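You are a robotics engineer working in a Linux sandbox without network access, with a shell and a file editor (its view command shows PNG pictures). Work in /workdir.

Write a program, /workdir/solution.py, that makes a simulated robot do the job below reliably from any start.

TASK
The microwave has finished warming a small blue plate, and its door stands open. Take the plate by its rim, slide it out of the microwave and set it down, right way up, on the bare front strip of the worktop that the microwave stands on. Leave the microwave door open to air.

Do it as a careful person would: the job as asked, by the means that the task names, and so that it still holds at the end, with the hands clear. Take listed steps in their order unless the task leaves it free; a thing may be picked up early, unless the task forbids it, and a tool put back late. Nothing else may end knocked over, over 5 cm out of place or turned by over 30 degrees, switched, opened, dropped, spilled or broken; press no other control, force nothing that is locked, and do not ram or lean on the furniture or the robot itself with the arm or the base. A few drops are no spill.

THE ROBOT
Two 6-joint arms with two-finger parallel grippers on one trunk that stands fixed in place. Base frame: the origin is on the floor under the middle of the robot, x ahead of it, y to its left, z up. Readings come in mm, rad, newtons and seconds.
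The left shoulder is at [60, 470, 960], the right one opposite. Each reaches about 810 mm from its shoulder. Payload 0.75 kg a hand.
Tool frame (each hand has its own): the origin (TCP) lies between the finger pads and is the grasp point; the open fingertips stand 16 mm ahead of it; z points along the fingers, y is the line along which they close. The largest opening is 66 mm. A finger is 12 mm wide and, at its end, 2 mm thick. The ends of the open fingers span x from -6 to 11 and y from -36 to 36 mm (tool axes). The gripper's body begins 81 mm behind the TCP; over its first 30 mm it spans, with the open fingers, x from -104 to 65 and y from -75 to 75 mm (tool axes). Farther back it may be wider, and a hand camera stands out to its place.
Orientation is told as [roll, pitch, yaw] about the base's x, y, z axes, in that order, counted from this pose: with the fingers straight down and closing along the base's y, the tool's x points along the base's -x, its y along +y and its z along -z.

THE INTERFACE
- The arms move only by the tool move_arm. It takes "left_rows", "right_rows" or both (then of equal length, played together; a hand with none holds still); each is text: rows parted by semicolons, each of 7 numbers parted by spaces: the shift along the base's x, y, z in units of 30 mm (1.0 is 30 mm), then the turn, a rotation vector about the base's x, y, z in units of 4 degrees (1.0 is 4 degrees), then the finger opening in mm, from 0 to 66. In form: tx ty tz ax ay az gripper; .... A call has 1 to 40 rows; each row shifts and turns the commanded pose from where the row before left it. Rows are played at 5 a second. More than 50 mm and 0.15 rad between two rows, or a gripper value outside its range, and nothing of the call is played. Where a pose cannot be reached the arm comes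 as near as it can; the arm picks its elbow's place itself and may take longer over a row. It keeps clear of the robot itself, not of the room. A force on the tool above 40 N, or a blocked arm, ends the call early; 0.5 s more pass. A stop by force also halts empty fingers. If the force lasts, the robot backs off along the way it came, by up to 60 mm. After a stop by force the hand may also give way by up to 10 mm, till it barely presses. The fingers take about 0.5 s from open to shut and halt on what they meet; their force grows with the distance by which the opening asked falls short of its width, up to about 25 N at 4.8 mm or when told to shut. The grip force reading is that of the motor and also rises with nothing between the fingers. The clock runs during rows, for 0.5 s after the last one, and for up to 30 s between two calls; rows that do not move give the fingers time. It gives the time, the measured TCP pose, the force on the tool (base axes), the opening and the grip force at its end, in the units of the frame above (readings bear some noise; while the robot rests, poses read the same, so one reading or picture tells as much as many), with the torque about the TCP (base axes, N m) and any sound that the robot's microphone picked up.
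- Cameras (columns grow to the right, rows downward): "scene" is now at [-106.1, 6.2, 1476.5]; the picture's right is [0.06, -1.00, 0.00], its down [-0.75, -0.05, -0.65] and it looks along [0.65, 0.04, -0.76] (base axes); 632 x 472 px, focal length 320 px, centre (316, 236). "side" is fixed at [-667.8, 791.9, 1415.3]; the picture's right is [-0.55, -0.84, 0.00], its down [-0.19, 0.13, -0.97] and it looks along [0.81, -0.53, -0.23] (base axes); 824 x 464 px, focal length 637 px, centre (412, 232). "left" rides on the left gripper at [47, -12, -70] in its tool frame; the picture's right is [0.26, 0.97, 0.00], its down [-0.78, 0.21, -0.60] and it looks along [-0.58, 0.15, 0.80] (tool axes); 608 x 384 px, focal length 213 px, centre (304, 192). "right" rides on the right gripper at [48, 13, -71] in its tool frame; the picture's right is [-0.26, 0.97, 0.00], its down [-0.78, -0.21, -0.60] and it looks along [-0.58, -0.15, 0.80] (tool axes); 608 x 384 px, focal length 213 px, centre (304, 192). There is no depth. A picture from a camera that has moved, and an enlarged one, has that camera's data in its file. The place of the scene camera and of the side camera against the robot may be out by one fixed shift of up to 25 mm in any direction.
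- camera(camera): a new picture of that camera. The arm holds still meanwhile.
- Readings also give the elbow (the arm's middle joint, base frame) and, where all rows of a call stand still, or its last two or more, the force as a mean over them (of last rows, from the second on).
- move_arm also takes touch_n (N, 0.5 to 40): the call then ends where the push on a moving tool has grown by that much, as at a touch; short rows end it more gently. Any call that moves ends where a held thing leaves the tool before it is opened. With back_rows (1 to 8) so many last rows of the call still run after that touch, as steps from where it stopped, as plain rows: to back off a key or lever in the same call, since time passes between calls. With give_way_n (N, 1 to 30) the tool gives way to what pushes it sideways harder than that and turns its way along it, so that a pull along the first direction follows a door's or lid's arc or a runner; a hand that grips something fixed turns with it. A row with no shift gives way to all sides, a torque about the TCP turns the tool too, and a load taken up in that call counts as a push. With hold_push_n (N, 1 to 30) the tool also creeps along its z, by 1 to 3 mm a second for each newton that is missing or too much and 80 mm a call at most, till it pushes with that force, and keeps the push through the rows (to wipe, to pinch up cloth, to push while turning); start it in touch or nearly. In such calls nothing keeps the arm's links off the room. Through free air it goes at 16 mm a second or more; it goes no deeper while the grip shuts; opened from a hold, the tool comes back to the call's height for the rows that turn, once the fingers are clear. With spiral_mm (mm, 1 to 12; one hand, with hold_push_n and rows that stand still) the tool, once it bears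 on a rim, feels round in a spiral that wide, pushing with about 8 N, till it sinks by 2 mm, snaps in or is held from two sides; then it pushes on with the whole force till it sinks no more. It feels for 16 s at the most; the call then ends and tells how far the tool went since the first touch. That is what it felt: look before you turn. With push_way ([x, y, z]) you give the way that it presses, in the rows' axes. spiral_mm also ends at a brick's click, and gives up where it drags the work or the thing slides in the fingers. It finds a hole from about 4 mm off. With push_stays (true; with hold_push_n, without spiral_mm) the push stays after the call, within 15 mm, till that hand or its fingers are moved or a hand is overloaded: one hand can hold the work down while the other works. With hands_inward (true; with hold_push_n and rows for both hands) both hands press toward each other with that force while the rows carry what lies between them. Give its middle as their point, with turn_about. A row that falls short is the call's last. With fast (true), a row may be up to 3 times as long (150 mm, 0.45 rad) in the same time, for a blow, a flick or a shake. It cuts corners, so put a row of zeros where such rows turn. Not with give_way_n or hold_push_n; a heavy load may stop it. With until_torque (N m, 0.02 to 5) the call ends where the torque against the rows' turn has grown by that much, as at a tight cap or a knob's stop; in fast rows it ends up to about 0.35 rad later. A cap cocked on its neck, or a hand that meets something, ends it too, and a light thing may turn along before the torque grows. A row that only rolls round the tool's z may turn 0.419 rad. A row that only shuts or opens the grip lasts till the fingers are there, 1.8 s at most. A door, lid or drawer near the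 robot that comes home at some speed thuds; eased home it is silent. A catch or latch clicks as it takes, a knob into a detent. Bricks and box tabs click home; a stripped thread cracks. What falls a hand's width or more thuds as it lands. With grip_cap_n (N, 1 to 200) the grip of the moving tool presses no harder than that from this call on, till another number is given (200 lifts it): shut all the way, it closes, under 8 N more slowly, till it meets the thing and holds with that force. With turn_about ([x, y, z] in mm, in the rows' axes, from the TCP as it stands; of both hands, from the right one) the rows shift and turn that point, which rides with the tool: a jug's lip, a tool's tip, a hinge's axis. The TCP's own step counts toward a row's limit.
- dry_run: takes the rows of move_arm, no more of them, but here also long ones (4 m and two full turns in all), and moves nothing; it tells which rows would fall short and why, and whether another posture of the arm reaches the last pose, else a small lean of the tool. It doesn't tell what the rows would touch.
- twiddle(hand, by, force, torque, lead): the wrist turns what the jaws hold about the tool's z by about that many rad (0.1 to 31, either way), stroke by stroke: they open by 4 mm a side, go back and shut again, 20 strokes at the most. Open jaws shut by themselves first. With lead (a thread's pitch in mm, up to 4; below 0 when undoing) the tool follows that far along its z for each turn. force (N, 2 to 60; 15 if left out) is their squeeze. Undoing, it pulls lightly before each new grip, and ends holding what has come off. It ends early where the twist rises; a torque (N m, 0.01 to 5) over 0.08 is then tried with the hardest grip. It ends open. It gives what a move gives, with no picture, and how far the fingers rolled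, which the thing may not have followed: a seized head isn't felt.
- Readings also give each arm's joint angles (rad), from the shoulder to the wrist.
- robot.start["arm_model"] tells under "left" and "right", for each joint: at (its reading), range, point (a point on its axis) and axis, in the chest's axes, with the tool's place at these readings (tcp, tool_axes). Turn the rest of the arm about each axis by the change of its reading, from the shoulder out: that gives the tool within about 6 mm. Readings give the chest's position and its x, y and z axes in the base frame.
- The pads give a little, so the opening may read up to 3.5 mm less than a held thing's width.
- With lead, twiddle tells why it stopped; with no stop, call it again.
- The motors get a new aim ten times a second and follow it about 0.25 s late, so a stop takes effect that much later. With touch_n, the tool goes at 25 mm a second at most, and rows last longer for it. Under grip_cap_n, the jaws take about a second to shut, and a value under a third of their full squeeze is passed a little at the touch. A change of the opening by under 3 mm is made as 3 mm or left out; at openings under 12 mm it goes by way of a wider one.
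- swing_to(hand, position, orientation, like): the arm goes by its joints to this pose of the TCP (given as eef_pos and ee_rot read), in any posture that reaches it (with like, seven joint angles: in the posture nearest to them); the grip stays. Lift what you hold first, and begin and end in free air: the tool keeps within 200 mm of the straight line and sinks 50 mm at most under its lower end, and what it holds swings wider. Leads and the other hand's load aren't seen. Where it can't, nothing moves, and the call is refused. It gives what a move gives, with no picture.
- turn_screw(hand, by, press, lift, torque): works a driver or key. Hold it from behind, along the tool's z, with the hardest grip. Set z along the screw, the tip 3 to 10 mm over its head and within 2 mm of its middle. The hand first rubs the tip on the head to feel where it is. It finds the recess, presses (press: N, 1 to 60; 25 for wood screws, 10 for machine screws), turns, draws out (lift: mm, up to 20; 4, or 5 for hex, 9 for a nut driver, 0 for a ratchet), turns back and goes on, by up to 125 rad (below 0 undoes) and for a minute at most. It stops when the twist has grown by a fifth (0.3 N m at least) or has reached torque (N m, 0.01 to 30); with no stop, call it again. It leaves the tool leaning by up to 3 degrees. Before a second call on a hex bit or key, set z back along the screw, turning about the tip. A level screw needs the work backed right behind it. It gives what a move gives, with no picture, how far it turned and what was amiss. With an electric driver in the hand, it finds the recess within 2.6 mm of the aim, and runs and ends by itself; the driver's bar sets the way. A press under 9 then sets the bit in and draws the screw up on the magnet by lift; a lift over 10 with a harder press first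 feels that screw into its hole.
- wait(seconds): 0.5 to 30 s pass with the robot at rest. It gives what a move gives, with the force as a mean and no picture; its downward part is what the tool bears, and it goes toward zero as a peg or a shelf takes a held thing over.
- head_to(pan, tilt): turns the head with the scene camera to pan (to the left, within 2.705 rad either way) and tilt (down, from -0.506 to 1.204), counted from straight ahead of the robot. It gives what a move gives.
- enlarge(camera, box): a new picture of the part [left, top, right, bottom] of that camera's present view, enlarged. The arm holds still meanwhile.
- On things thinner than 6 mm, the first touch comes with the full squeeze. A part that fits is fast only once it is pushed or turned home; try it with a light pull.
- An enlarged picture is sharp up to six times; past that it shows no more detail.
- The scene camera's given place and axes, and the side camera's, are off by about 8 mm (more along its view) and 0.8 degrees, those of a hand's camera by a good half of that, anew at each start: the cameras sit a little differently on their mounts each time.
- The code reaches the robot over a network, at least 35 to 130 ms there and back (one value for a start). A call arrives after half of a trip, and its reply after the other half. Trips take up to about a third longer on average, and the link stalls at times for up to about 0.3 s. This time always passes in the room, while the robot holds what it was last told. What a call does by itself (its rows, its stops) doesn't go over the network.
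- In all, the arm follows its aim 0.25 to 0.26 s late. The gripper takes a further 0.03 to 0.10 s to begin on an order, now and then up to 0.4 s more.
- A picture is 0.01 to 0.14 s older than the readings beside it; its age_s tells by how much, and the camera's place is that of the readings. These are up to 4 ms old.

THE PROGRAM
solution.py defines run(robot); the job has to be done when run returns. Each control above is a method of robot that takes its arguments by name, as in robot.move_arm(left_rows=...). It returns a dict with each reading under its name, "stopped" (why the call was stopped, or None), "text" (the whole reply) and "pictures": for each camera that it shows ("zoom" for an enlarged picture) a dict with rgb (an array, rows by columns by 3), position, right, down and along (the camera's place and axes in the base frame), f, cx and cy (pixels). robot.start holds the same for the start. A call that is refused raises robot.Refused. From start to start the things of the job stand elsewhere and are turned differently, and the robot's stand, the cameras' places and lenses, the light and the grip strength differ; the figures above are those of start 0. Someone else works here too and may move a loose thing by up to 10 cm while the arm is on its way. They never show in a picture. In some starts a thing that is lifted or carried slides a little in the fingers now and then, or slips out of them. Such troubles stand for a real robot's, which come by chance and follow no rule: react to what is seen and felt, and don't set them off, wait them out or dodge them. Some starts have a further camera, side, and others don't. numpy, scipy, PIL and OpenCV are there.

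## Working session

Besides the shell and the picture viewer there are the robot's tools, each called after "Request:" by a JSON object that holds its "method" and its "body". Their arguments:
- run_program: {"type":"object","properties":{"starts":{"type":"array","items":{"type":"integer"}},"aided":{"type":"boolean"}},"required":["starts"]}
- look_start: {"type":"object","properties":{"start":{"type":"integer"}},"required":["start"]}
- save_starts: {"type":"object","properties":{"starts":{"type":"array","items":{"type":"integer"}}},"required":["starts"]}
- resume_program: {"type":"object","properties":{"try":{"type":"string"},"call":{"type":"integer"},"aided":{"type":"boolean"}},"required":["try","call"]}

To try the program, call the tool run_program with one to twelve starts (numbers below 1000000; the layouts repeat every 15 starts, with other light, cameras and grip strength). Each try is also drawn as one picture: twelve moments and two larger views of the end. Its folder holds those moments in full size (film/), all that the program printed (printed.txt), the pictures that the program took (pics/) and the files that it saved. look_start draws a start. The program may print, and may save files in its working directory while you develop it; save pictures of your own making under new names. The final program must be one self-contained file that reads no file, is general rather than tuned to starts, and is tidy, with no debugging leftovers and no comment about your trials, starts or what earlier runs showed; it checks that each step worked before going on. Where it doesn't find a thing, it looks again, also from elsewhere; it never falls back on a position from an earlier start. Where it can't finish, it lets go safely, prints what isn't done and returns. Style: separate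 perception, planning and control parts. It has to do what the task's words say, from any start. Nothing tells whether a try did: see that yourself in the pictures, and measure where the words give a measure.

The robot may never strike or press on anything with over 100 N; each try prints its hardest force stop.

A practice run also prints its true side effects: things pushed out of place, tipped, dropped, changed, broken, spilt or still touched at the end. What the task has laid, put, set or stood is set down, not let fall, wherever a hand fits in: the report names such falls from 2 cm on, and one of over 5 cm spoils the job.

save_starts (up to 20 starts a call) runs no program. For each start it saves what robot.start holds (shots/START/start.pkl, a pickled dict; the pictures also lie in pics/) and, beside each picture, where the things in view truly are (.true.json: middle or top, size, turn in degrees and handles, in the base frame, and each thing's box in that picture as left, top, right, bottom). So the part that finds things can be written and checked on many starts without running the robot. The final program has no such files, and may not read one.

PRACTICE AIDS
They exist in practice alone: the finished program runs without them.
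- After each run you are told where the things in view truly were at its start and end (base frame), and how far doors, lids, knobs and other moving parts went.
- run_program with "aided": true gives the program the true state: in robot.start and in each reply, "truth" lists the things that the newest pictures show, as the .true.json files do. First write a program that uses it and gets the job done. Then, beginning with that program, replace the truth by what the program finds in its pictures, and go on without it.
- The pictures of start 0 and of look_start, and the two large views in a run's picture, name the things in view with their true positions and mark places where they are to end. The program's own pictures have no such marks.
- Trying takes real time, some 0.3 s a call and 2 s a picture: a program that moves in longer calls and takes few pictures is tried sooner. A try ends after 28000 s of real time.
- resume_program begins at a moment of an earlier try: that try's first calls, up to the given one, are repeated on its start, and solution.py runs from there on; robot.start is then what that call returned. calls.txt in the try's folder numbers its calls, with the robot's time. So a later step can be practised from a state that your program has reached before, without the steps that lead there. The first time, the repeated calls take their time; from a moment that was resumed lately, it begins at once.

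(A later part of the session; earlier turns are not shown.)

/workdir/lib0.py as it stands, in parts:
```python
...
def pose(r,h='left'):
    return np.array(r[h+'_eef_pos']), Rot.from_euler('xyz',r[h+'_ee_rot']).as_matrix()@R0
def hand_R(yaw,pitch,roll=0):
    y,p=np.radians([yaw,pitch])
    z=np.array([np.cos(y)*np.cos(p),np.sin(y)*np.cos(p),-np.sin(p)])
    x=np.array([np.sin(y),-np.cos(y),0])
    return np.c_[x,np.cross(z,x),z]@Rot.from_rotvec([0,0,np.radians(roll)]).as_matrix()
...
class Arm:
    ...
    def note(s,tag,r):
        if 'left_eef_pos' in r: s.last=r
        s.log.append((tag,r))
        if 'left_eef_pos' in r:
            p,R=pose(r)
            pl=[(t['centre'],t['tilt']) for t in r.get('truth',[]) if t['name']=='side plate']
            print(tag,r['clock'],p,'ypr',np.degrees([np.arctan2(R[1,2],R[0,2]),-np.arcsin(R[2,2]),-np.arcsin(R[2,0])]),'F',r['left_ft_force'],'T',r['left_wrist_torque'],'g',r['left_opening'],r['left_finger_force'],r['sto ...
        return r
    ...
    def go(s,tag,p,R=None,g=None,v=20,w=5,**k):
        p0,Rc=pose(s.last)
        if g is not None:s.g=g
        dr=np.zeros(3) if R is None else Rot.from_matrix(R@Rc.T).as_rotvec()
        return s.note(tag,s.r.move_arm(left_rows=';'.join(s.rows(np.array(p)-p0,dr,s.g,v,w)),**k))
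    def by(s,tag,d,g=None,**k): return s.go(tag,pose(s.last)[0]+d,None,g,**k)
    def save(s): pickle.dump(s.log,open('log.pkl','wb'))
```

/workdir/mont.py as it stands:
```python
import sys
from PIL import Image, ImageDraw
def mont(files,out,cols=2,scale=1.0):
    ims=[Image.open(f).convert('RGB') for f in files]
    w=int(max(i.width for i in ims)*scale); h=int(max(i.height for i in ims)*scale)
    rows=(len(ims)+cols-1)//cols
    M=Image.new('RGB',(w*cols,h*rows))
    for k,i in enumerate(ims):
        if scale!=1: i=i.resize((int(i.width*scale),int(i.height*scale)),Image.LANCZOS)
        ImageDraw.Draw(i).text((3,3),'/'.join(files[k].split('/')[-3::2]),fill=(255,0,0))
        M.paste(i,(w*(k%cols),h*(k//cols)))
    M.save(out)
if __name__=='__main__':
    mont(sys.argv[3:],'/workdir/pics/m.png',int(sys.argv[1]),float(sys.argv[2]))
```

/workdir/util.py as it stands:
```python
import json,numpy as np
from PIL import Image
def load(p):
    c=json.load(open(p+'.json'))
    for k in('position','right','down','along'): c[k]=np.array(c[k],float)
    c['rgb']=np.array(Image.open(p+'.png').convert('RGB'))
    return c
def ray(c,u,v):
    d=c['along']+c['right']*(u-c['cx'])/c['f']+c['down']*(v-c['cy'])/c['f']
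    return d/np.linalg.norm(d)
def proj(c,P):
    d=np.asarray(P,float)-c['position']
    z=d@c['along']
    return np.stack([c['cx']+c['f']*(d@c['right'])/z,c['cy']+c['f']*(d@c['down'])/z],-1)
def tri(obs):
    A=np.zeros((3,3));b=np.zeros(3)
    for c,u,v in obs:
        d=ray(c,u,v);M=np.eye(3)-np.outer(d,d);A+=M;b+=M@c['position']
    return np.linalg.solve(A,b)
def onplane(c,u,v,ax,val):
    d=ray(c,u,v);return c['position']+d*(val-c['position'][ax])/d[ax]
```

View /workdir/pics/m.png

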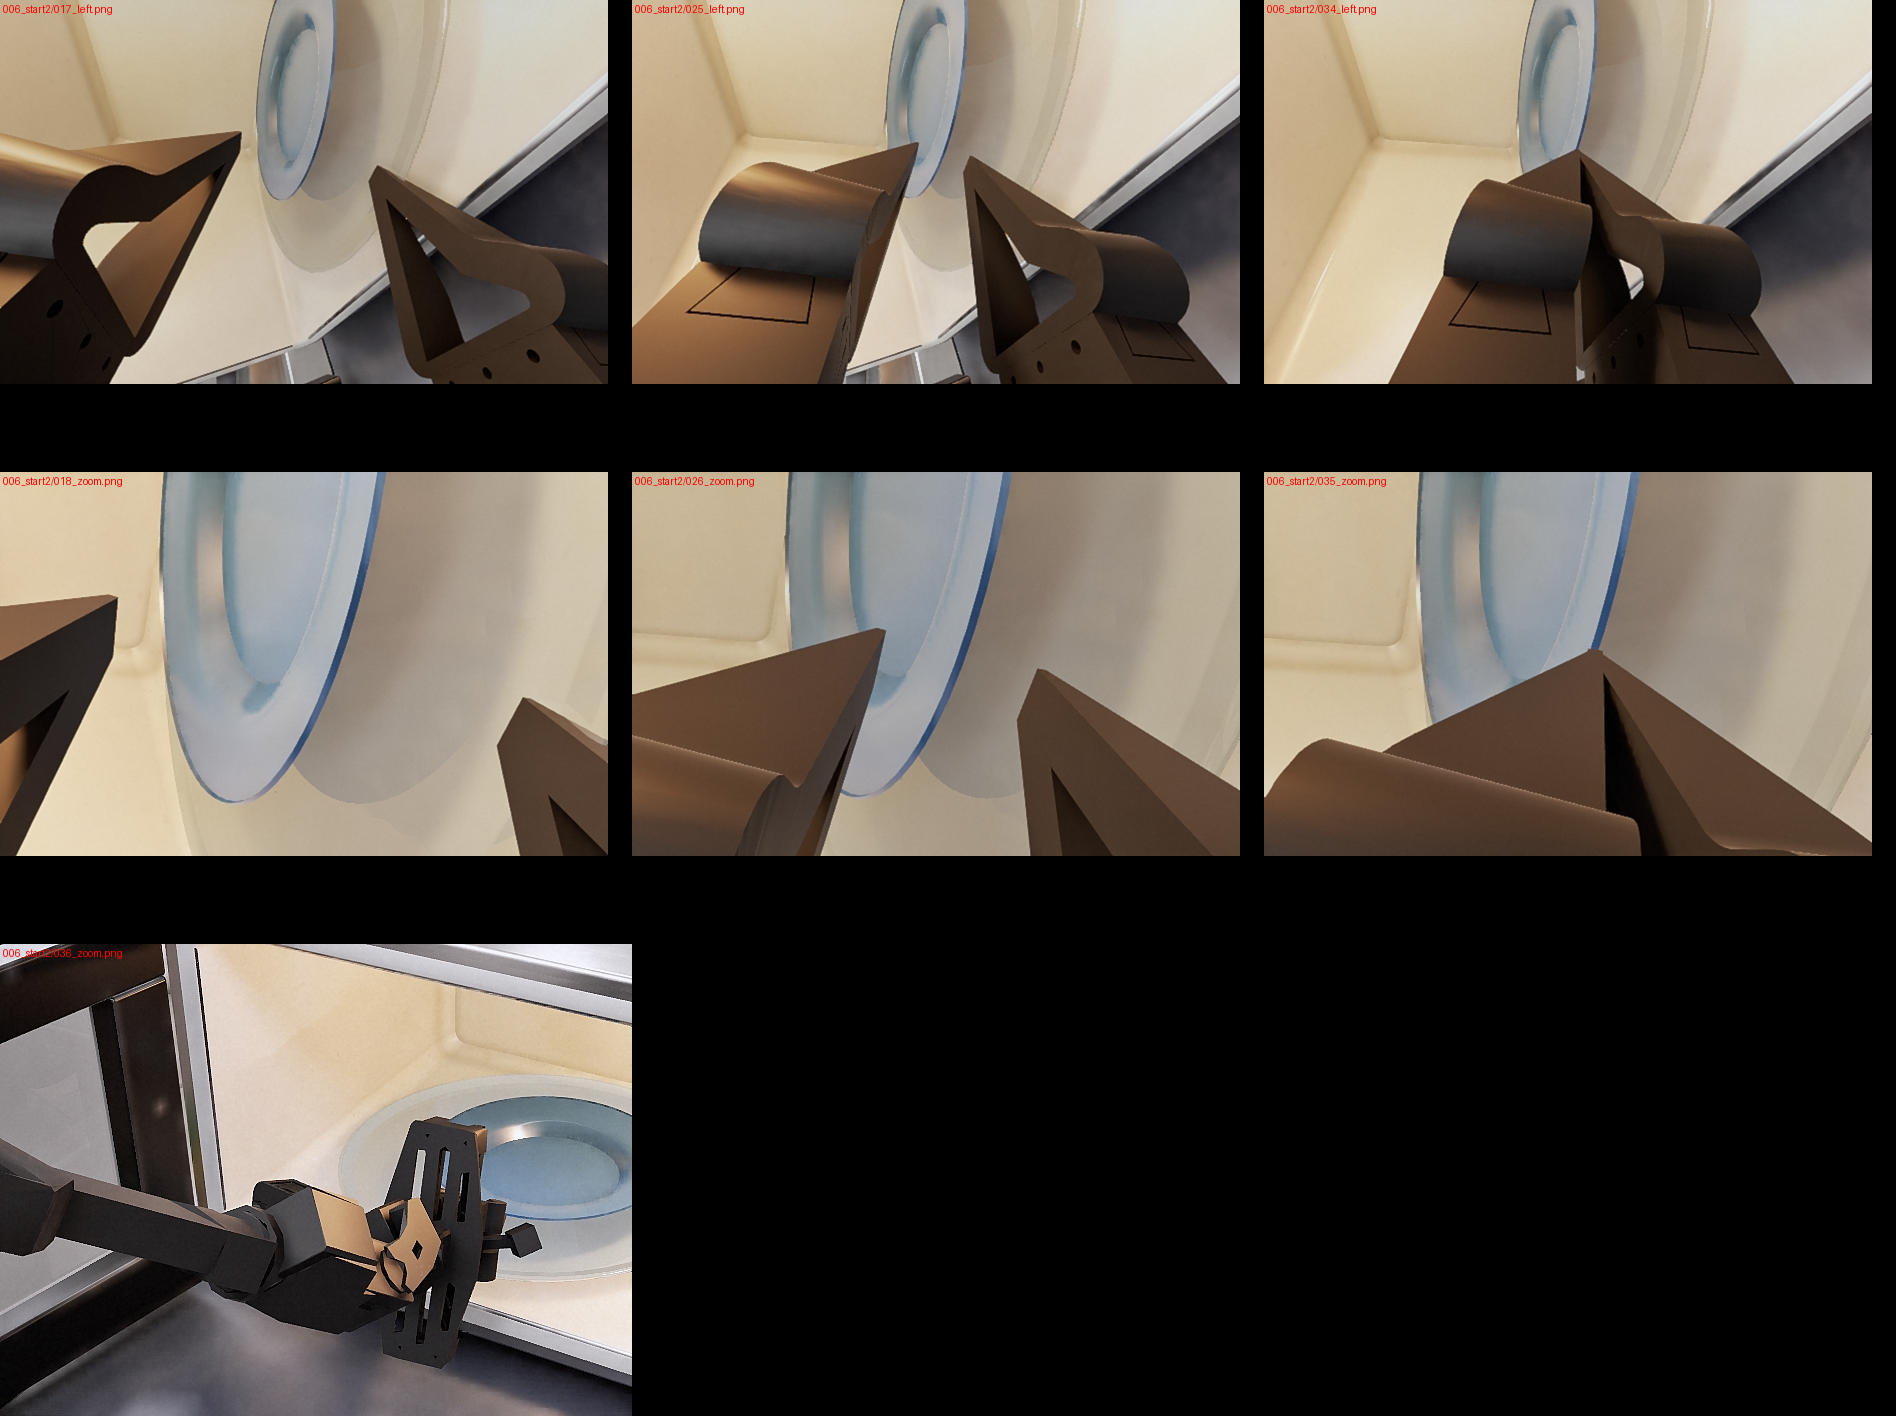

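```bash
cd /workdir && cat > t.py <<'E'
from lib0 import *
from util import *
import cv2
L=pickle.load(open('runs/006_start2/log.pkl','rb'))
C=[]
for tag,r in L:
    if 'left_eef_pos' in r: last=r
    for k,c in r['pictures'].items():
        p,R=pose(last);c=dict(c)
        c['position']=R.T@(c['position']-p)
        for a in('right','down','along'):c[a]=R.T@c[a]
        c['g']=last['left_opening'];C.append(c);print(k,c['position'],c['g'],c['f'],c['cx'],c['cy'],[x for x in r if x!='pictures'][:5])
def T(side,*obs):
    o=[]
    for i,u,v in obs:
        c=dict(C[i]);c['position']=c['position']-[0,side*c['g']/2,0];o.append((c,u,v))
    X=tri(o);return X,[np.round(proj(c,X)-[u,v],1).tolist() for c,u,v in o]
print('low tip near',T(1,(1,524,226),(5,406,197)))
print('low tip far',T(1,(1,498,274),(5,385,248)))
print('up tip near',T(-1,(1,118,126),(5,254,158)))
print('low bottom',T(1,(0,408,372),(4,351,365)))
print('low tri bottom',T(1,(0,426,361),(4,364,357),(8,322,354)))
print('low tri top',T(1,(1,549,323),(5,420,294)))
print('low outer junction',T(1,(4,547,318),(8,487,314)))
print('low hole',T(1,(0,533,356),(4,444,347),(8,384,341)))
print('up outer',T(-1,(4,67,255),(8,180,274)))
print('up outer top',T(-1,(4,130,163),(8,220,180)))
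print('up sq',T(-1,(4,55,313),(8,185,325)),T(-1,(4,175,323),(8,287,334)))
M=np.vstack([np.hstack([cv2.resize((255*(C[i]['rgb'][110:]/255.)**.6).astype(np.uint8),None,fx=1.5,fy=1.5) for i in ii]) for ii in((0,2),(4,6))])
Image.fromarray(M).save('pics/m.png')
E
python3 t.py
```

```text
left [ 47.7  -12.92 -71.57] 65.8 213.4 304.0 192.0 ['stopped', 'text', 'taken']
zoom [ 47.7  -12.92 -71.57] 65.8 640.3 304.0 306.0 ['stopped', 'text', '3.00 times; it has an f, cx and cy of its own']
left [ 47.47 -12.73 -71.96] 44.7 213.4 304.0 192.0 ['stopped', 'text', 'taken']
zoom [ 47.47 -12.73 -71.96] 44.7 640.3 304.0 306.0 ['stopped', 'text', '3.00 times; it has an f, cx and cy of its own']
left [ 47.77 -12.82 -71.59] 24.9 213.4 304.0 192.0 ['stopped', 'text', 'taken']
zoom [ 47.77 -12.82 -71.59] 24.9 640.3 304.0 306.0 ['stopped', 'text', '3.00 times; it has an f, cx and cy of its own']
left [ 47.67 -13.1  -71.6 ] 11.9 213.4 304.0 192.0 ['stopped', 'text', 'taken']
zoom [ 47.67 -13.1  -71.6 ] 11.9 640.3 304.0 306.0 ['stopped', 'text', '3.00 times; it has an f, cx and cy of its own']
left [ 47.45 -13.01 -71.87] 0.0 213.4 304.0 192.0 ['stopped', 'text', 'taken']
zoom [ 47.45 -13.01 -71.87] 0.0 640.3 304.0 306.0 ['stopped', 'text', '3.00 times; it has an f, cx and cy of its own']
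zoom [ 294.68 -213.78 -866.48] 0.0 1408.4 454.6 389.4 ['stopped', 'text', '5.90 times; it has an f, cx and cy of its own']
low tip near (array([ 6.67,  2.32, 20.33]), [[0.1, -0.3], [-0.1, 0.3]])
low tip far (array([-2.95,  2.1 , 20.02]), [[0.0, -0.2], [-0.0, 0.2]])
up tip near (array([ 7.04,  2.49, 19.93]), [[0.1, -0.9], [-0.2, 0.9]])
low bottom (array([-31.7 ,  11.4 , -49.81]), [[-0.2, -1.1], [0.0, 1.2]])
low tri bottom (array([-19.57,  10.01, -50.83]), [[0.7, 2.0], [-0.6, 0.2], [0.4, -2.3]])
low tri top (array([0.05, 4.62, 3.58]), [[0.1, -0.5], [-0.1, 0.5]])
low outer junction (array([ 21.3 ,  23.18, -56.19]), [[1.5, 3.8], [-1.2, -3.9]])
low hole (array([  9.3 ,  11.65, -57.11]), [[0.6, 1.3], [0.1, 0.8], [-0.2, -2.3]])
up outer (array([ 20.64, -21.7 , -56.41]), [[-2.1, 3.4], [1.2, -3.2]])
up outer top (array([ 26.75, -20.85, -44.39]), [[-0.1, 0.7], [0.1, -0.7]])
up sq (array([ 19.11, -19.1 , -61.59]), [[-0.9, 1.4], [0.4, -1.3]]) (array([ 19.22,  -7.61, -61.42]), [[-0.6, 1.6], [0.2, -1.5]])
```

View /workdir/runs/006_start2/film.png

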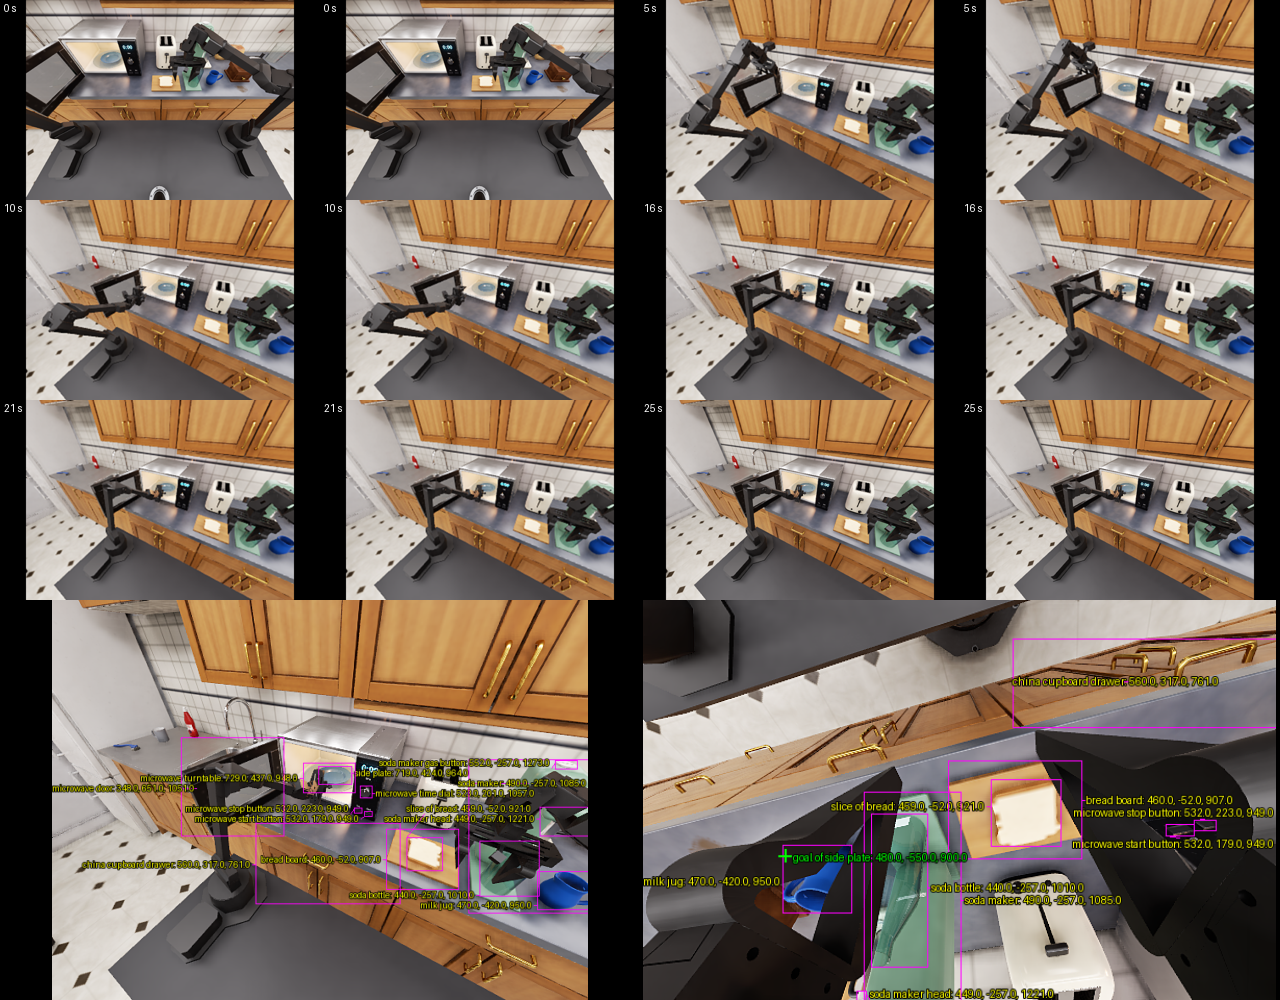

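```bash
cd /workdir && cat > e1.py <<'E'
def run(robot):
    a=Arm(robot)
    def pic():
        r=a.note('c',robot.camera(camera='left'))
        print('   ',[(t['centre'],t.get('tilt'),t.get('foot_top_z'),t.get('now')) for t in r['truth'] if t['name'] in('side plate','microwave turntable')])
    try:
        c=np.array([720.53,433.41,970.28]);M=Rot.from_rotvec(np.radians([-3.68,-0.6,0])).as_matrix()
        R=M@hand_R(8,20);d=M@hand_R(8,0)[:,2];n=M[:,2]
        G=c-80*d-1*n-R@[0,2.3,4]
        z=R[:,2]
        a.go('pre',G-45*z,R,g=18)
        a.go('pre',G-36*z,R);pic()
        a.go('in',G-15*z,R,v=5);pic()
        a.go('in',G,R,v=5);pic()
        a.by('shut',[0,0,0],g=0);pic()
        a.by('lift',[0,0,10],v=3);pic()
        a.by('lift',[0,0,10],v=3);pic()
        a.by('lift',[0,0,10],v=3);pic()
        a.note('w',robot.wait(seconds=5));pic()
        a.note('z',robot.enlarge(camera='side',box=[110,220,350,380]))
        a.note('z',robot.enlarge(camera='scene',box=[270,170,375,250]))
    finally: a.save()
E
cat lib0.py lib1.py e1.py > solution.py
```

```text
(no output)
```

Request:
{"method": "resume_program", "body": {"try": "005_start2", "call": 10, "aided": true}}

```text
start 2: the program ran to its end; ended at 30 s after 19 calls; force stops 0; side effects: side plate is still touched; picture: runs/007_start2/film.png
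truly, at the start (base frame, mm): side plate middle [719.0, 424.0, 964.0], turned 76.0 degrees; left worktop top [480.0, -550.0, 900.0], turned -90.0 degrees; microwave door middle [348.0, 651.0, 1051.0], turned to 100.0 degrees (shut 0.0, open 100.0); soda maker head middle [449.0, -257.0, 1221.0], slid to 0.9 (shut 0.0, open 78.0); soda bottle middle [440.0, -257.0, 1010.0], turned -90.0 degrees; slice of bread middle [459.0, -52.0, 921.0]; bread board middle [460.0, -52.0, 907.0], turned -90.0 degrees; soda maker middle [490.0, -257.0, 1085.0], turned -90.0 degrees; soda maker gas button middle [552.0, -257.0, 1273.0], slid to -0.0 (shut 0.0, open 3.0); sponge middle [450.0, 750.0, 916.0]; milk jug middle [470.0, -420.0, 950.0], turned -90.0 degrees; toaster browning dial middle [622.0, -87.0, 938.0], turned to 100.0 degrees (shut 0.0, open 250.0); microwave time dial middle [523.0, 201.0, 1057.0], turned to 0.0 degrees (shut 0.0, open 330.0); toaster cancel button middle [625.0, -27.0, 938.0], slid to -0.0 (shut 0.0, open 2.0); microwave start button middle [532.0, 179.0, 949.0], slid to -0.0 (shut 0.0, open 2.0)
truly, at the end (base frame, mm): side plate middle [720.0, 424.0, 965.0], turned 77.0 degrees; left worktop top [480.0, -550.0, 900.0], turned -90.0 degrees; microwave turntable middle [729.0, 437.0, 948.0], turned to 0.6 degrees (shut 0.0, open 90.0); microwave stop button middle [532.0, 223.0, 949.0], slid to -0.0 (shut 0.0, open 2.0); china cupboard drawer middle [560.0, 317.0, 761.0], slid to 0.0 (shut 0.0, open 414.0); soda maker head middle [449.0, -257.0, 1221.0], slid to 0.9 (shut 0.0, open 78.0); microwave time dial middle [523.0, 201.0, 1057.0], turned to 0.0 degrees (shut 0.0, open 330.0); microwave start button middle [532.0, 179.0, 949.0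], slid to -0.0 (shut 0.0, open 2.0); soda bottle middle [440.0, -257.0, 1010.0], turned -90.0 degrees; slice of bread middle [459.0, -52.0, 921.0]; bread board middle [460.0, -52.0, 907.0], turned -90.0 degrees; soda maker middle [490.0, -257.0, 1085.0], turned -90.0 degrees; soda maker gas button middle [552.0, -257.0, 1273.0], slid to -0.0 (shut 0.0, open 3.0); microwave door middle [348.0, 651.0, 1051.0], turned to 100.0 degrees (shut 0.0, open 100.0); sponge middle [450.0, 750.0, 916.0]; milk jug middle [470.0, -420.0, 950.0], turned -90.0 degrees
truly, parts that move: microwave door turns from 0 (shut) to 100 (open) degrees: 100 at the start, 100 to 100 on the way, 100 at the end; soda maker head slides from 0 (shut) to 78 (open) mm: 0.9 at the start, 0.9 to 0.9 on the way, 0.9 at the end; soda maker gas button slides from 0 (shut) to 3 (open) mm: -0 at the start, -0 to -0 on the way, -0 at the end; toaster browning dial turns from 0 (shut) to 250 (open) degrees: 100 at the start, 100 to 100 on the way, 100 at the end; microwave time dial turns from 0 (shut) to 330 (open) degrees: 0 at the start, 0 to 0 on the way, 0 at the end; toaster cancel button slides from 0 (shut) to 2 (open) mm: -0 at the start, -0 to -0 on the way, -0 at the end; microwave start button slides from 0 (shut) to 2 (open) mm: -0 at the start, -0 to -0 on the way, -0 at the end; microwave turntable turns from 0 (shut) to 90 (open) degrees: 0.4 at the start, 0.4 to 0.6 on the way, 0.6 at the end
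pre 14.9 [596.3 418.3 985.9] ypr [ 6.67 19.89 -3.61] F [-13.4, 0.2, 1.5] T [-0.02, -0.22, 0.24] g 18.0 0.1 None [([719.0, 424.0, 964.0], 0)] []
pre 15.6 [605.1 418.1 985.5] ypr [ 6.64 19.77 -3.72] F [-15.1, 2.6, 0.3] T [0.14, -0.24, 0.13] g 18.0 0.0 None [([719.0, 424.0, 964.0], 0)] []
    [([719.0, 424.0, 964.0], 0, [952.0, 976.0], None), ([729.0, 437.0, 948.0], None, None, 0.4)]
in 17.2 [623.7 420.  976.5] ypr [ 6.67 19.89 -3.61] F [-16.0, 0.3, 2.2] T [-0.02, -0.25, 0.23] g 18.0 0.1 None [([719.0, 424.0, 964.0], 0)] []
    [([719.0, 424.0, 964.0], 0, [952.0, 976.0], None), ([729.0, 437.0, 948.0], None, None, 0.4)]
in 18.6 [638.8 422.3 972.5] ypr [ 6.68 19.88 -3.72] F [-15.1, 1.8, 1.4] T [0.07, -0.22, 0.2] g 18.0 0.1 None [([719.0, 424.0, 964.0], 0)] []
    [([719.0, 424.0, 964.0], 0, [952.0, 976.0], None), ([729.0, 437.0, 948.0], None, None, 0.4)]
shut 19.8 [639.1 422.1 972. ] ypr [ 6.59 20.11 -3.78] F [-14.7, 0.1, 3.7] T [-0.06, -0.02, 0.11] g 4.6 31.0 None [([719.0, 424.0, 964.0], 0)] []
    [([719.0, 424.0, 964.0], 0, [952.0, 976.0], None), ([729.0, 437.0, 948.0], None, None, 0.4)]
lift 21.2 [640.1 422.1 972. ] ypr [ 6.76 20.75 -3.5 ] F [-7.1, -0.3, -3.5] T [0.07, -0.25, 0.1] g 4.6 30.7 None [([720.0, 424.0, 964.0], 0)] []
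    [([720.0, 424.0, 964.0], 0, [952.0, 976.0], None), ([729.0, 437.0, 948.0], None, None, 0.5)]
lift 22.6 [640.6 422.1 972.3] ypr [ 6.92 21.78 -3.21] F [-0.5, -1.2, -8.4] T [0.1, -0.3, 0.11] g 4.6 29.8 None [([721.0, 424.0, 964.0], 0)] []
    [([721.0, 424.0, 964.0], 0, [952.0, 976.0], None), ([729.0, 437.0, 948.0], None, None, 0.6)]
lift 24.1 [639.5 422.3 975. ] ypr [ 7.03 22.59 -3.09] F [-0.4, -1.4, -10.7] T [0.15, -0.2, 0.16] g 4.6 31.0 None [([720.0, 424.0, 965.0], 1)] []
    [([720.0, 424.0, 965.0], 1, [951.0, 979.0], None), ([729.0, 437.0, 948.0], None, None, 0.6)]
w 29.6 [639.9 422.2 975.7] ypr [ 6.92 22.59 -3.09] F [-0.6, -2.1, -10.9] T [0.2, -0.16, 0.21] g 4.6 31.4 None [([720.0, 424.0, 965.0], 2)] []
    [([720.0, 424.0, 965.0], 2, [950.0, 980.0], None), ([729.0, 437.0, 948.0], None, None, 0.6)]
```

```bash
cd /workdir && F=($(ls runs/007_start2/pics/*.png | tail -10)); python3 mont.py 3 0.85 ${F[0]} ${F[2]} ${F[3]} ${F[7]} ${F[8]} ${F[9]}; python3 -c "
import pickle
L=pickle.load(open(f'runs/007_start2/log.pkl','rb'))
for t,r in L:
    if 'clock' in r: print(t,r['left_joint angles'],[l for l in r['text'].split('\n') if not l.startswith(('left_','right_','chest','head','clock','left joints allow'))])
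"
```

```text
pre [0.208, 0.216, 0.0, 2.026, 0.803, -0.429, 0.997] []
pre [0.202, 0.239, 0.0, 1.993, 0.805, -0.421, 0.99] []
in [0.188, 0.305, 0.0, 1.925, 0.787, -0.408, 0.998] []
in [0.175, 0.351, 0.0, 1.868, 0.782, -0.394, 1.0] []
shut [0.175, 0.351, 0.0, 1.864, 0.787, -0.387, 0.995] []
lift [0.175, 0.351, 0.0, 1.855, 0.831, -0.374, 0.948] []
lift [0.175, 0.349, 0.0, 1.845, 0.892, -0.354, 0.883] []
lift [0.175, 0.34, 0.0, 1.838, 0.958, -0.335, 0.813] []
w [0.175, 0.34, 0.0, 1.836, 0.962, -0.333, 0.81] []
```

View /workdir/pics/m.png

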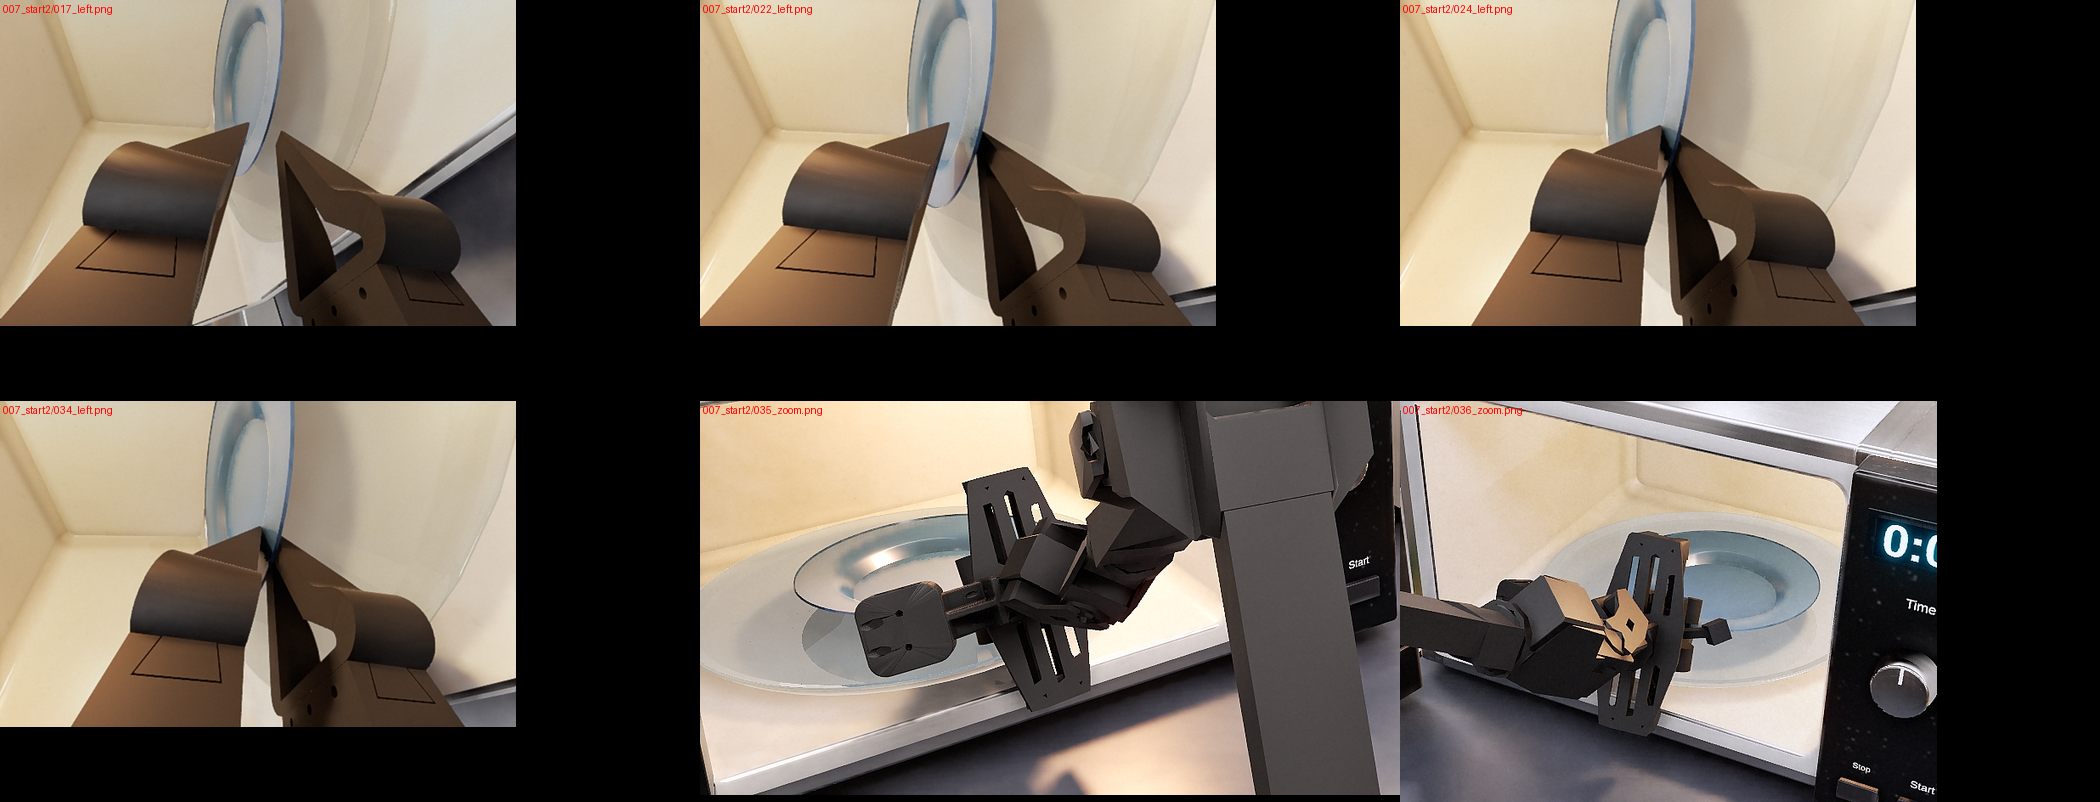

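```bash
cd /workdir && tail -3 runs/007_start2/calls.txt; sed -i "s/,r\['stopped'\],pl,list(r\['pictures'\]))/,r['stopped'] or '',*[l for l in r['text'].split('\\\\n') if not l.startswith(('left_','right_','chest','head','clock','left joints allow'))])/" lib0.py; cat > e1.py <<'E'
def run(robot):
    a=Arm(robot);a.g=0
    def pic():
        r=a.note('c',robot.camera(camera='left'))
        print('   ',[(t['centre'],t.get('tilt'),t.get('foot_top_z')) if 'tilt' in t else t['now'] for t in r['truth'] if t['name'] in('side plate','microwave turntable')])
    try:
        a.note('w',robot.wait(seconds=0.5))
        a.by('lift',[0,0,10],v=3);pic()
        a.by('lift',[0,0,10],v=3);pic()
        a.by('lift',[0,0,10],v=3);pic()
        p,R=pose(a.last);R=Rot.from_rotvec(R[:,0]*np.radians(5)).as_matrix()@R
        a.go('pitch',p,R,w=1);pic()
        a.note('w',robot.wait(seconds=10));pic()
        a.by('out',[-100,-14,0],v=10);pic()
        a.by('out',[-100,-14,0],v=10);pic()
        a.by('out',[-65,-5,0],v=10);pic()
        a.note('z',robot.enlarge(camera='scene',box=[210,170,375,300]))
        a.note('z',robot.enlarge(camera='side',box=[110,220,400,440]))
        for k in range(8):
            a.by('down',[0,0,-15],v=4);pic()
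        a.note('z',robot.enlarge(camera='scene',box=[210,170,375,300]))
        a.note('z',robot.enlarge(camera='side',box=[110,220,400,440]))
    finally: a.save()
E
cat lib0.py lib1.py e1.py > solution.py
```

```text
27 29.7 s camera
28 29.8 s enlarge
29 29.8 s enlarge
```

Request:
{"method": "resume_program", "body": {"try": "007_start2", "call": 26, "aided": true}}

```text
start 2: the program ran to its end; ended at 66 s after 37 calls; force stops 0; side effects: side plate is still touched; picture: runs/008_start2/film.png
truly, at the start (base frame, mm): side plate middle [719.0, 424.0, 964.0], turned 76.0 degrees; left worktop top [480.0, -550.0, 900.0], turned -90.0 degrees; microwave door middle [348.0, 651.0, 1051.0], turned to 100.0 degrees (shut 0.0, open 100.0); soda maker head middle [449.0, -257.0, 1221.0], slid to 0.9 (shut 0.0, open 78.0); soda bottle middle [440.0, -257.0, 1010.0], turned -90.0 degrees; slice of bread middle [459.0, -52.0, 921.0]; bread board middle [460.0, -52.0, 907.0], turned -90.0 degrees; soda maker middle [490.0, -257.0, 1085.0], turned -90.0 degrees; soda maker gas button middle [552.0, -257.0, 1273.0], slid to -0.0 (shut 0.0, open 3.0); sponge middle [450.0, 750.0, 916.0]; milk jug middle [470.0, -420.0, 950.0], turned -90.0 degrees; toaster browning dial middle [622.0, -87.0, 938.0], turned to 100.0 degrees (shut 0.0, open 250.0); microwave time dial middle [523.0, 201.0, 1057.0], turned to 0.0 degrees (shut 0.0, open 330.0); toaster cancel button middle [625.0, -27.0, 938.0], slid to -0.0 (shut 0.0, open 2.0); microwave start button middle [532.0, 179.0, 949.0], slid to -0.0 (shut 0.0, open 2.0)
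truly, at the end (base frame, mm): side plate middle [458.0, 392.0, 915.0], turned 78.0 degrees; left worktop top [480.0, -550.0, 900.0], turned -90.0 degrees; microwave stop button middle [532.0, 223.0, 949.0], slid to -0.0 (shut 0.0, open 2.0); china cupboard drawer middle [560.0, 317.0, 761.0], slid to 0.0 (shut 0.0, open 414.0); soda maker head middle [449.0, -257.0, 1221.0], slid to 0.9 (shut 0.0, open 78.0); microwave start button middle [532.0, 179.0, 949.0], slid to -0.0 (shut 0.0, open 2.0); soda bottle middle [440.0, -257.0, 1010.0], turned -90.0 degrees; microwave time dial middle [523.0, 201.0, 1057.0], turned to 0.0 degrees (shut 0.0, open 330.0); slice of bread middle [459.0, -52.0, 921.0]; microwave door middle [348.0, 651.0, 1051.0], turned to 100.0 degrees (shut 0.0, open 100.0); bread board middle [460.0, -52.0, 907.0], turned -90.0 degrees; soda maker middle [490.0, -257.0, 1085.0], turned -90.0 degrees; soda maker gas button middle [552.0, -257.0, 1273.0], slid to -0.0 (shut 0.0, open 3.0); microwave turntable middle [729.0, 437.0, 948.0], turned to 0.6 degrees (shut 0.0, open 90.0); sponge middle [450.0, 750.0, 916.0]; milk jug middle [470.0, -420.0, 950.0], turned -90.0 degrees
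truly, parts that move: microwave door turns from 0 (shut) to 100 (open) degrees: 100 at the start, 100 to 100 on the way, 100 at the end; soda maker head slides from 0 (shut) to 78 (open) mm: 0.9 at the start, 0.9 to 0.9 on the way, 0.9 at the end; soda maker gas button slides from 0 (shut) to 3 (open) mm: -0 at the start, -0 to -0 on the way, -0 at the end; toaster browning dial turns from 0 (shut) to 250 (open) degrees: 100 at the start, 100 to 100 on the way, 100 at the end; microwave time dial turns from 0 (shut) to 330 (open) degrees: 0 at the start, 0 to 0 on the way, 0 at the end; toaster cancel button slides from 0 (shut) to 2 (open) mm: -0 at the start, -0 to -0 on the way, -0 at the end; microwave start button slides from 0 (shut) to 2 (open) mm: -0 at the start, -0 to -0 on the way, -0 at the end; microwave turntable turns from 0 (shut) to 90 (open) degrees: 0.4 at the start, 0.4 to 0.6 on the way, 0.6 at the end
.0], 4, [947.0, 988.0]), 0.6]
lift 33.5 [641.1 422.  990.8] ypr [ 7.03 22.99 -3.04] F [-0.3, -1.9, -11.6] T [0.12, -0.01, 0.19] g 4.6 30.7 
    [([721.0, 424.0, 977.0], 4, [957.0, 998.0]), 0.6]
lift 34.8 [ 641.7  422.1 1001.1] ypr [ 7.04 22.87 -3.04] F [2.2, -1.1, -10.7] T [0.2, 0.06, 0.21] g 4.6 30.9 
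    [([722.0, 424.0, 988.0], 4, [968.0, 1008.0]), 0.6]
pitch 36.6 [ 645.2  422.4 1015.3] ypr [ 7.26 16.86 -3.5 ] F [15.3, -1.8, -2.2] T [-0.19, 0.48, -0.18] g 4.6 30.8 
    [([726.0, 425.0, 1010.0], 2, [995.0, 1025.0]), 0.6]
w 47.2 [ 644.9  422.  1015.4] ypr [ 7.27 16.69 -3.5 ] F [15.7, -1.9, -3.6] T [-0.19, 0.49, -0.21] g 4.6 30.5 
    [([726.0, 425.0, 1010.0], 2, [995.0, 1024.0]), 0.6]
out 50.1 [ 545.1  407.5 1017.6] ypr [ 7.34 16.69 -3.27] F [17.1, -2.6, -6.9] T [-0.15, 0.43, -0.32] g 4.6 31.0 
    [([626.0, 410.0, 1012.0], 1, [997.0, 1027.0]), 0.6]
out 52.9 [ 445.2  392.7 1025.7] ypr [ 7.25 16.06 -3.32] F [15.6, -5.5, -6.5] T [-0.07, 0.44, -0.35] g 4.6 31.2 
    [([526.0, 396.0, 1022.0], 2, [1006.0, 1038.0]), 0.6]
out 54.9 [ 379.3  387.9 1031. ] ypr [ 7.4  15.43 -3.32] F [14.8, -7.0, -3.7] T [-0.04, 0.25, -0.34] g 4.6 31.2 
    [([460.0, 391.0, 1029.0], 3, [1011.0, 1046.0]), 0.6]
down 56.4 [ 376.2  389.5 1023.2] ypr [ 7.28 14.67 -4.41] F [1.1, 1.5, 5.9] T [-0.22, 0.56, -0.17] g 4.6 30.7 
    [([457.0, 393.0, 1021.0], 4, [1003.0, 1040.0]), 0.6]
down 57.8 [ 376.4  389.3 1007.6] ypr [ 7.36 14.79 -4.3 ] F [1.2, 1.5, 6.8] T [-0.2, 0.53, -0.15] g 4.6 31.5 
    [([458.0, 392.0, 1006.0], 4, [987.0, 1024.0]), 0.6]
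down 59.2 [376.5 388.9 993.5] ypr [ 7.36 14.67 -4.3 ] F [3.2, 1.6, 7.5] T [-0.2, 0.55, -0.17] g 4.6 31.1 
    [([458.0, 392.0, 991.0], 4, [973.0, 1009.0]), 0.6]
down 60.6 [376.1 388.6 977.6] ypr [ 7.08 14.67 -4.3 ] F [0.9, -1.3, 7.8] T [-0.15, 0.59, -0.11] g 4.6 30.7 
    [([457.0, 391.0, 975.0], 4, [957.0, 993.0]), 0.6]
down 62.0 [376.9 388.2 962.7] ypr [ 7.2  14.79 -4.24] F [0.9, -1.6, 6.5] T [-0.15, 0.55, -0.09] g 4.6 30.9 
    [([458.0, 391.0, 959.0], 4, [942.0, 977.0]), 0.6]
down 63.5 [377.  388.3 947.5] ypr [ 7.09 14.67 -4.24] F [2.6, -3.5, 6.9] T [-0.12, 0.59, -0.01] g 4.6 30.6 
    [([458.0, 391.0, 944.0], 4, [926.0, 962.0]), 0.6]
down 64.9 [376.7 389.3 932. ] ypr [ 7.3  14.62 -4.13] F [2.3, -1.8, 6.8] T [-0.12, 0.6, 0.0] g 4.6 30.5 
    [([458.0, 392.0, 928.0], 3, [911.0, 946.0]), 0.6]
down 66.3 [377.2 389.1 918.7] ypr [ 7.29 14.39 -4.01] F [0.7, -0.9, 8.7] T [-0.02, 0.49, 0.07] g 4.6 30.9 
    [([458.0, 392.0, 915.0], 4, [897.0, 933.0]), 0.6]
```

```bash
cd /workdir && F=($(ls runs/008_start2/pics/*.png | tail -15)); python3 mont.py 3 0.8 ${F[1]} ${F[8]} ${F[12]} ${F[3]} ${F[13]} ${F[14]}; head -5 runs/008_start2/printed.txt
```

```text
w 30.7 [639.9 422.  975.9] ypr [ 6.92 22.59 -3.09] F [0.2, -2.2, -10.8] T [0.13, -0.17, 0.17] g 4.6 30.7 
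lift 32.0 [640.1 422.5 981.1] ypr [ 7.03 22.99 -3.04] F [0.3, -0.9, -12.2] T [0.15, -0.02, 0.19] g 4.6 30.4 
    [([720.0, 424.0, 968.0], 4, [947.0, 988.0]), 0.6]
lift 33.5 [641.1 422.  990.8] ypr [ 7.03 22.99 -3.04] F [-0.3, -1.9, -11.6] T [0.12, -0.01, 0.19] g 4.6 30.7 
    [([721.0, 424.0, 977.0], 4, [957.0, 998.0]), 0.6]
```

View /workdir/pics/m.png

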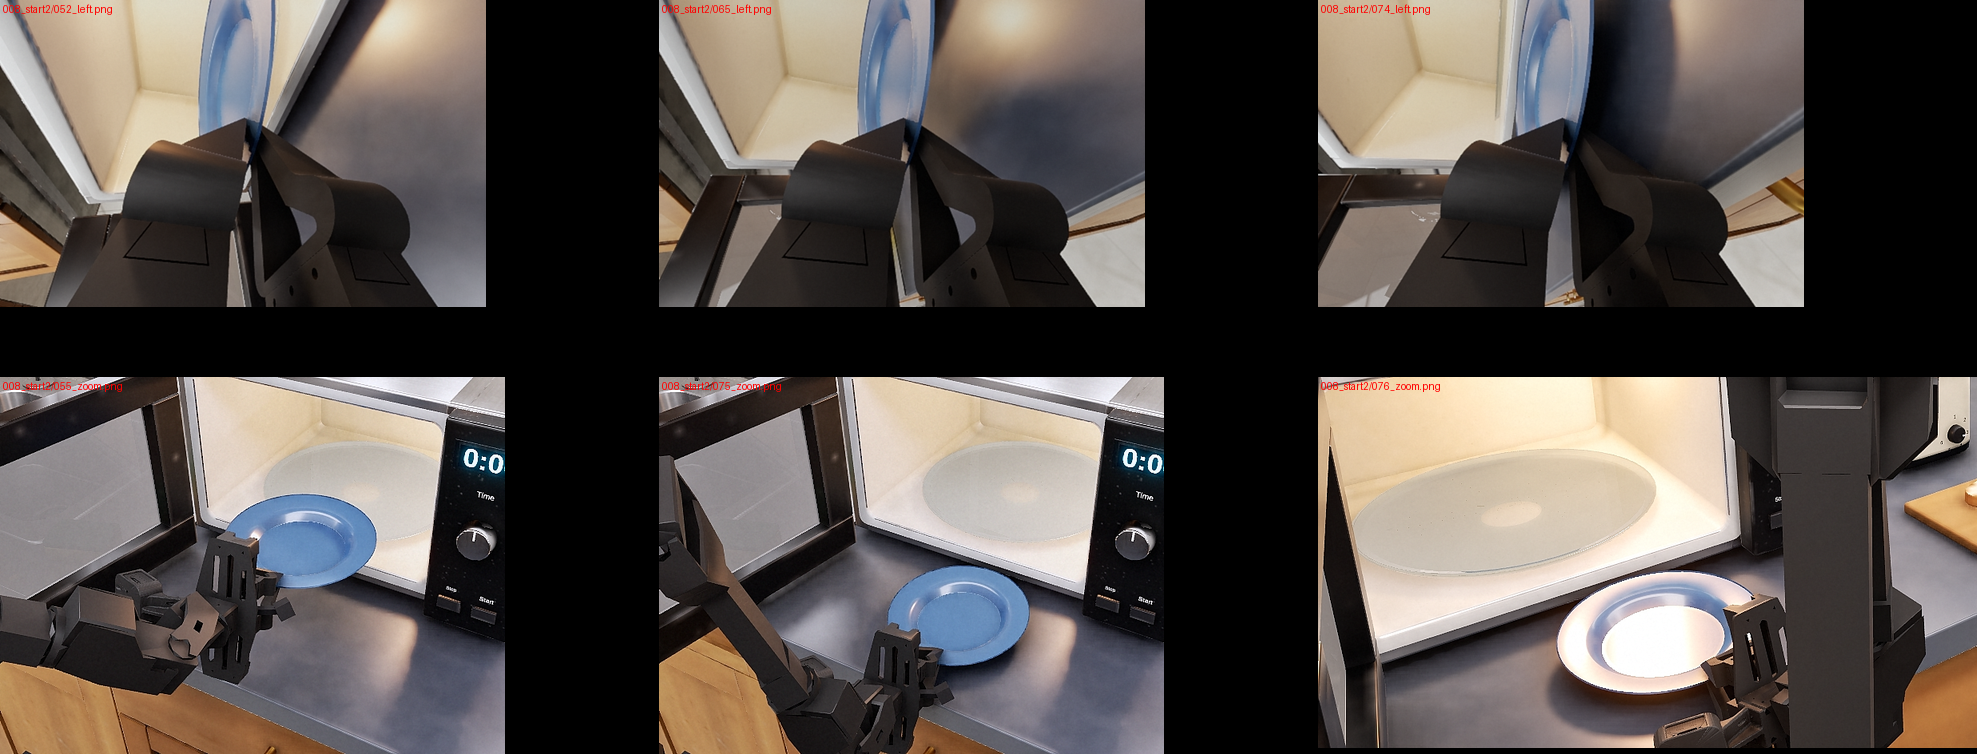

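```bash
cd /workdir && tail -7 runs/008_start2/calls.txt | tr '\n' ';'; cat > e1.py <<'E'
def run(robot):
    a=Arm(robot);a.g=0
    def pic():
        r=a.note('c',robot.camera(camera='left'))
        print('   ',[(t['centre'],t.get('tilt'),t.get('foot_top_z')) for t in r['truth'] if t['name'] in('side plate',)])
    try:
        a.note('w',robot.wait(seconds=0.5))
        p,R=pose(a.last);R=Rot.from_rotvec(R[:,0]*np.radians(-3)).as_matrix()@R
        a.go('pitch',p-[0,0,4],R,w=1);pic()
        for k in range(7):
            a.by('down',[0,0,-4],v=4);pic()
        a.by('open',[0,0,0],g=16);pic()
        p,R=pose(a.last)
        a.by('back',-20*R[:,2],v=5);pic()
        a.by('back',-20*R[:,2],v=5);pic()
        a.by('up',[0,0,100],v=15);pic()
        a.note('z',robot.enlarge(camera='scene',box=[210,170,375,300]))
    finally: a.save()
E
cat lib0.py lib1.py e1.py > solution.py
```

```text
57 63.5 s camera;58 64.9 s move_arm;59 64.9 s camera;60 66.3 s move_arm;61 66.3 s camera;62 66.4 s enlarge;63 66.4 s enlarge;
```

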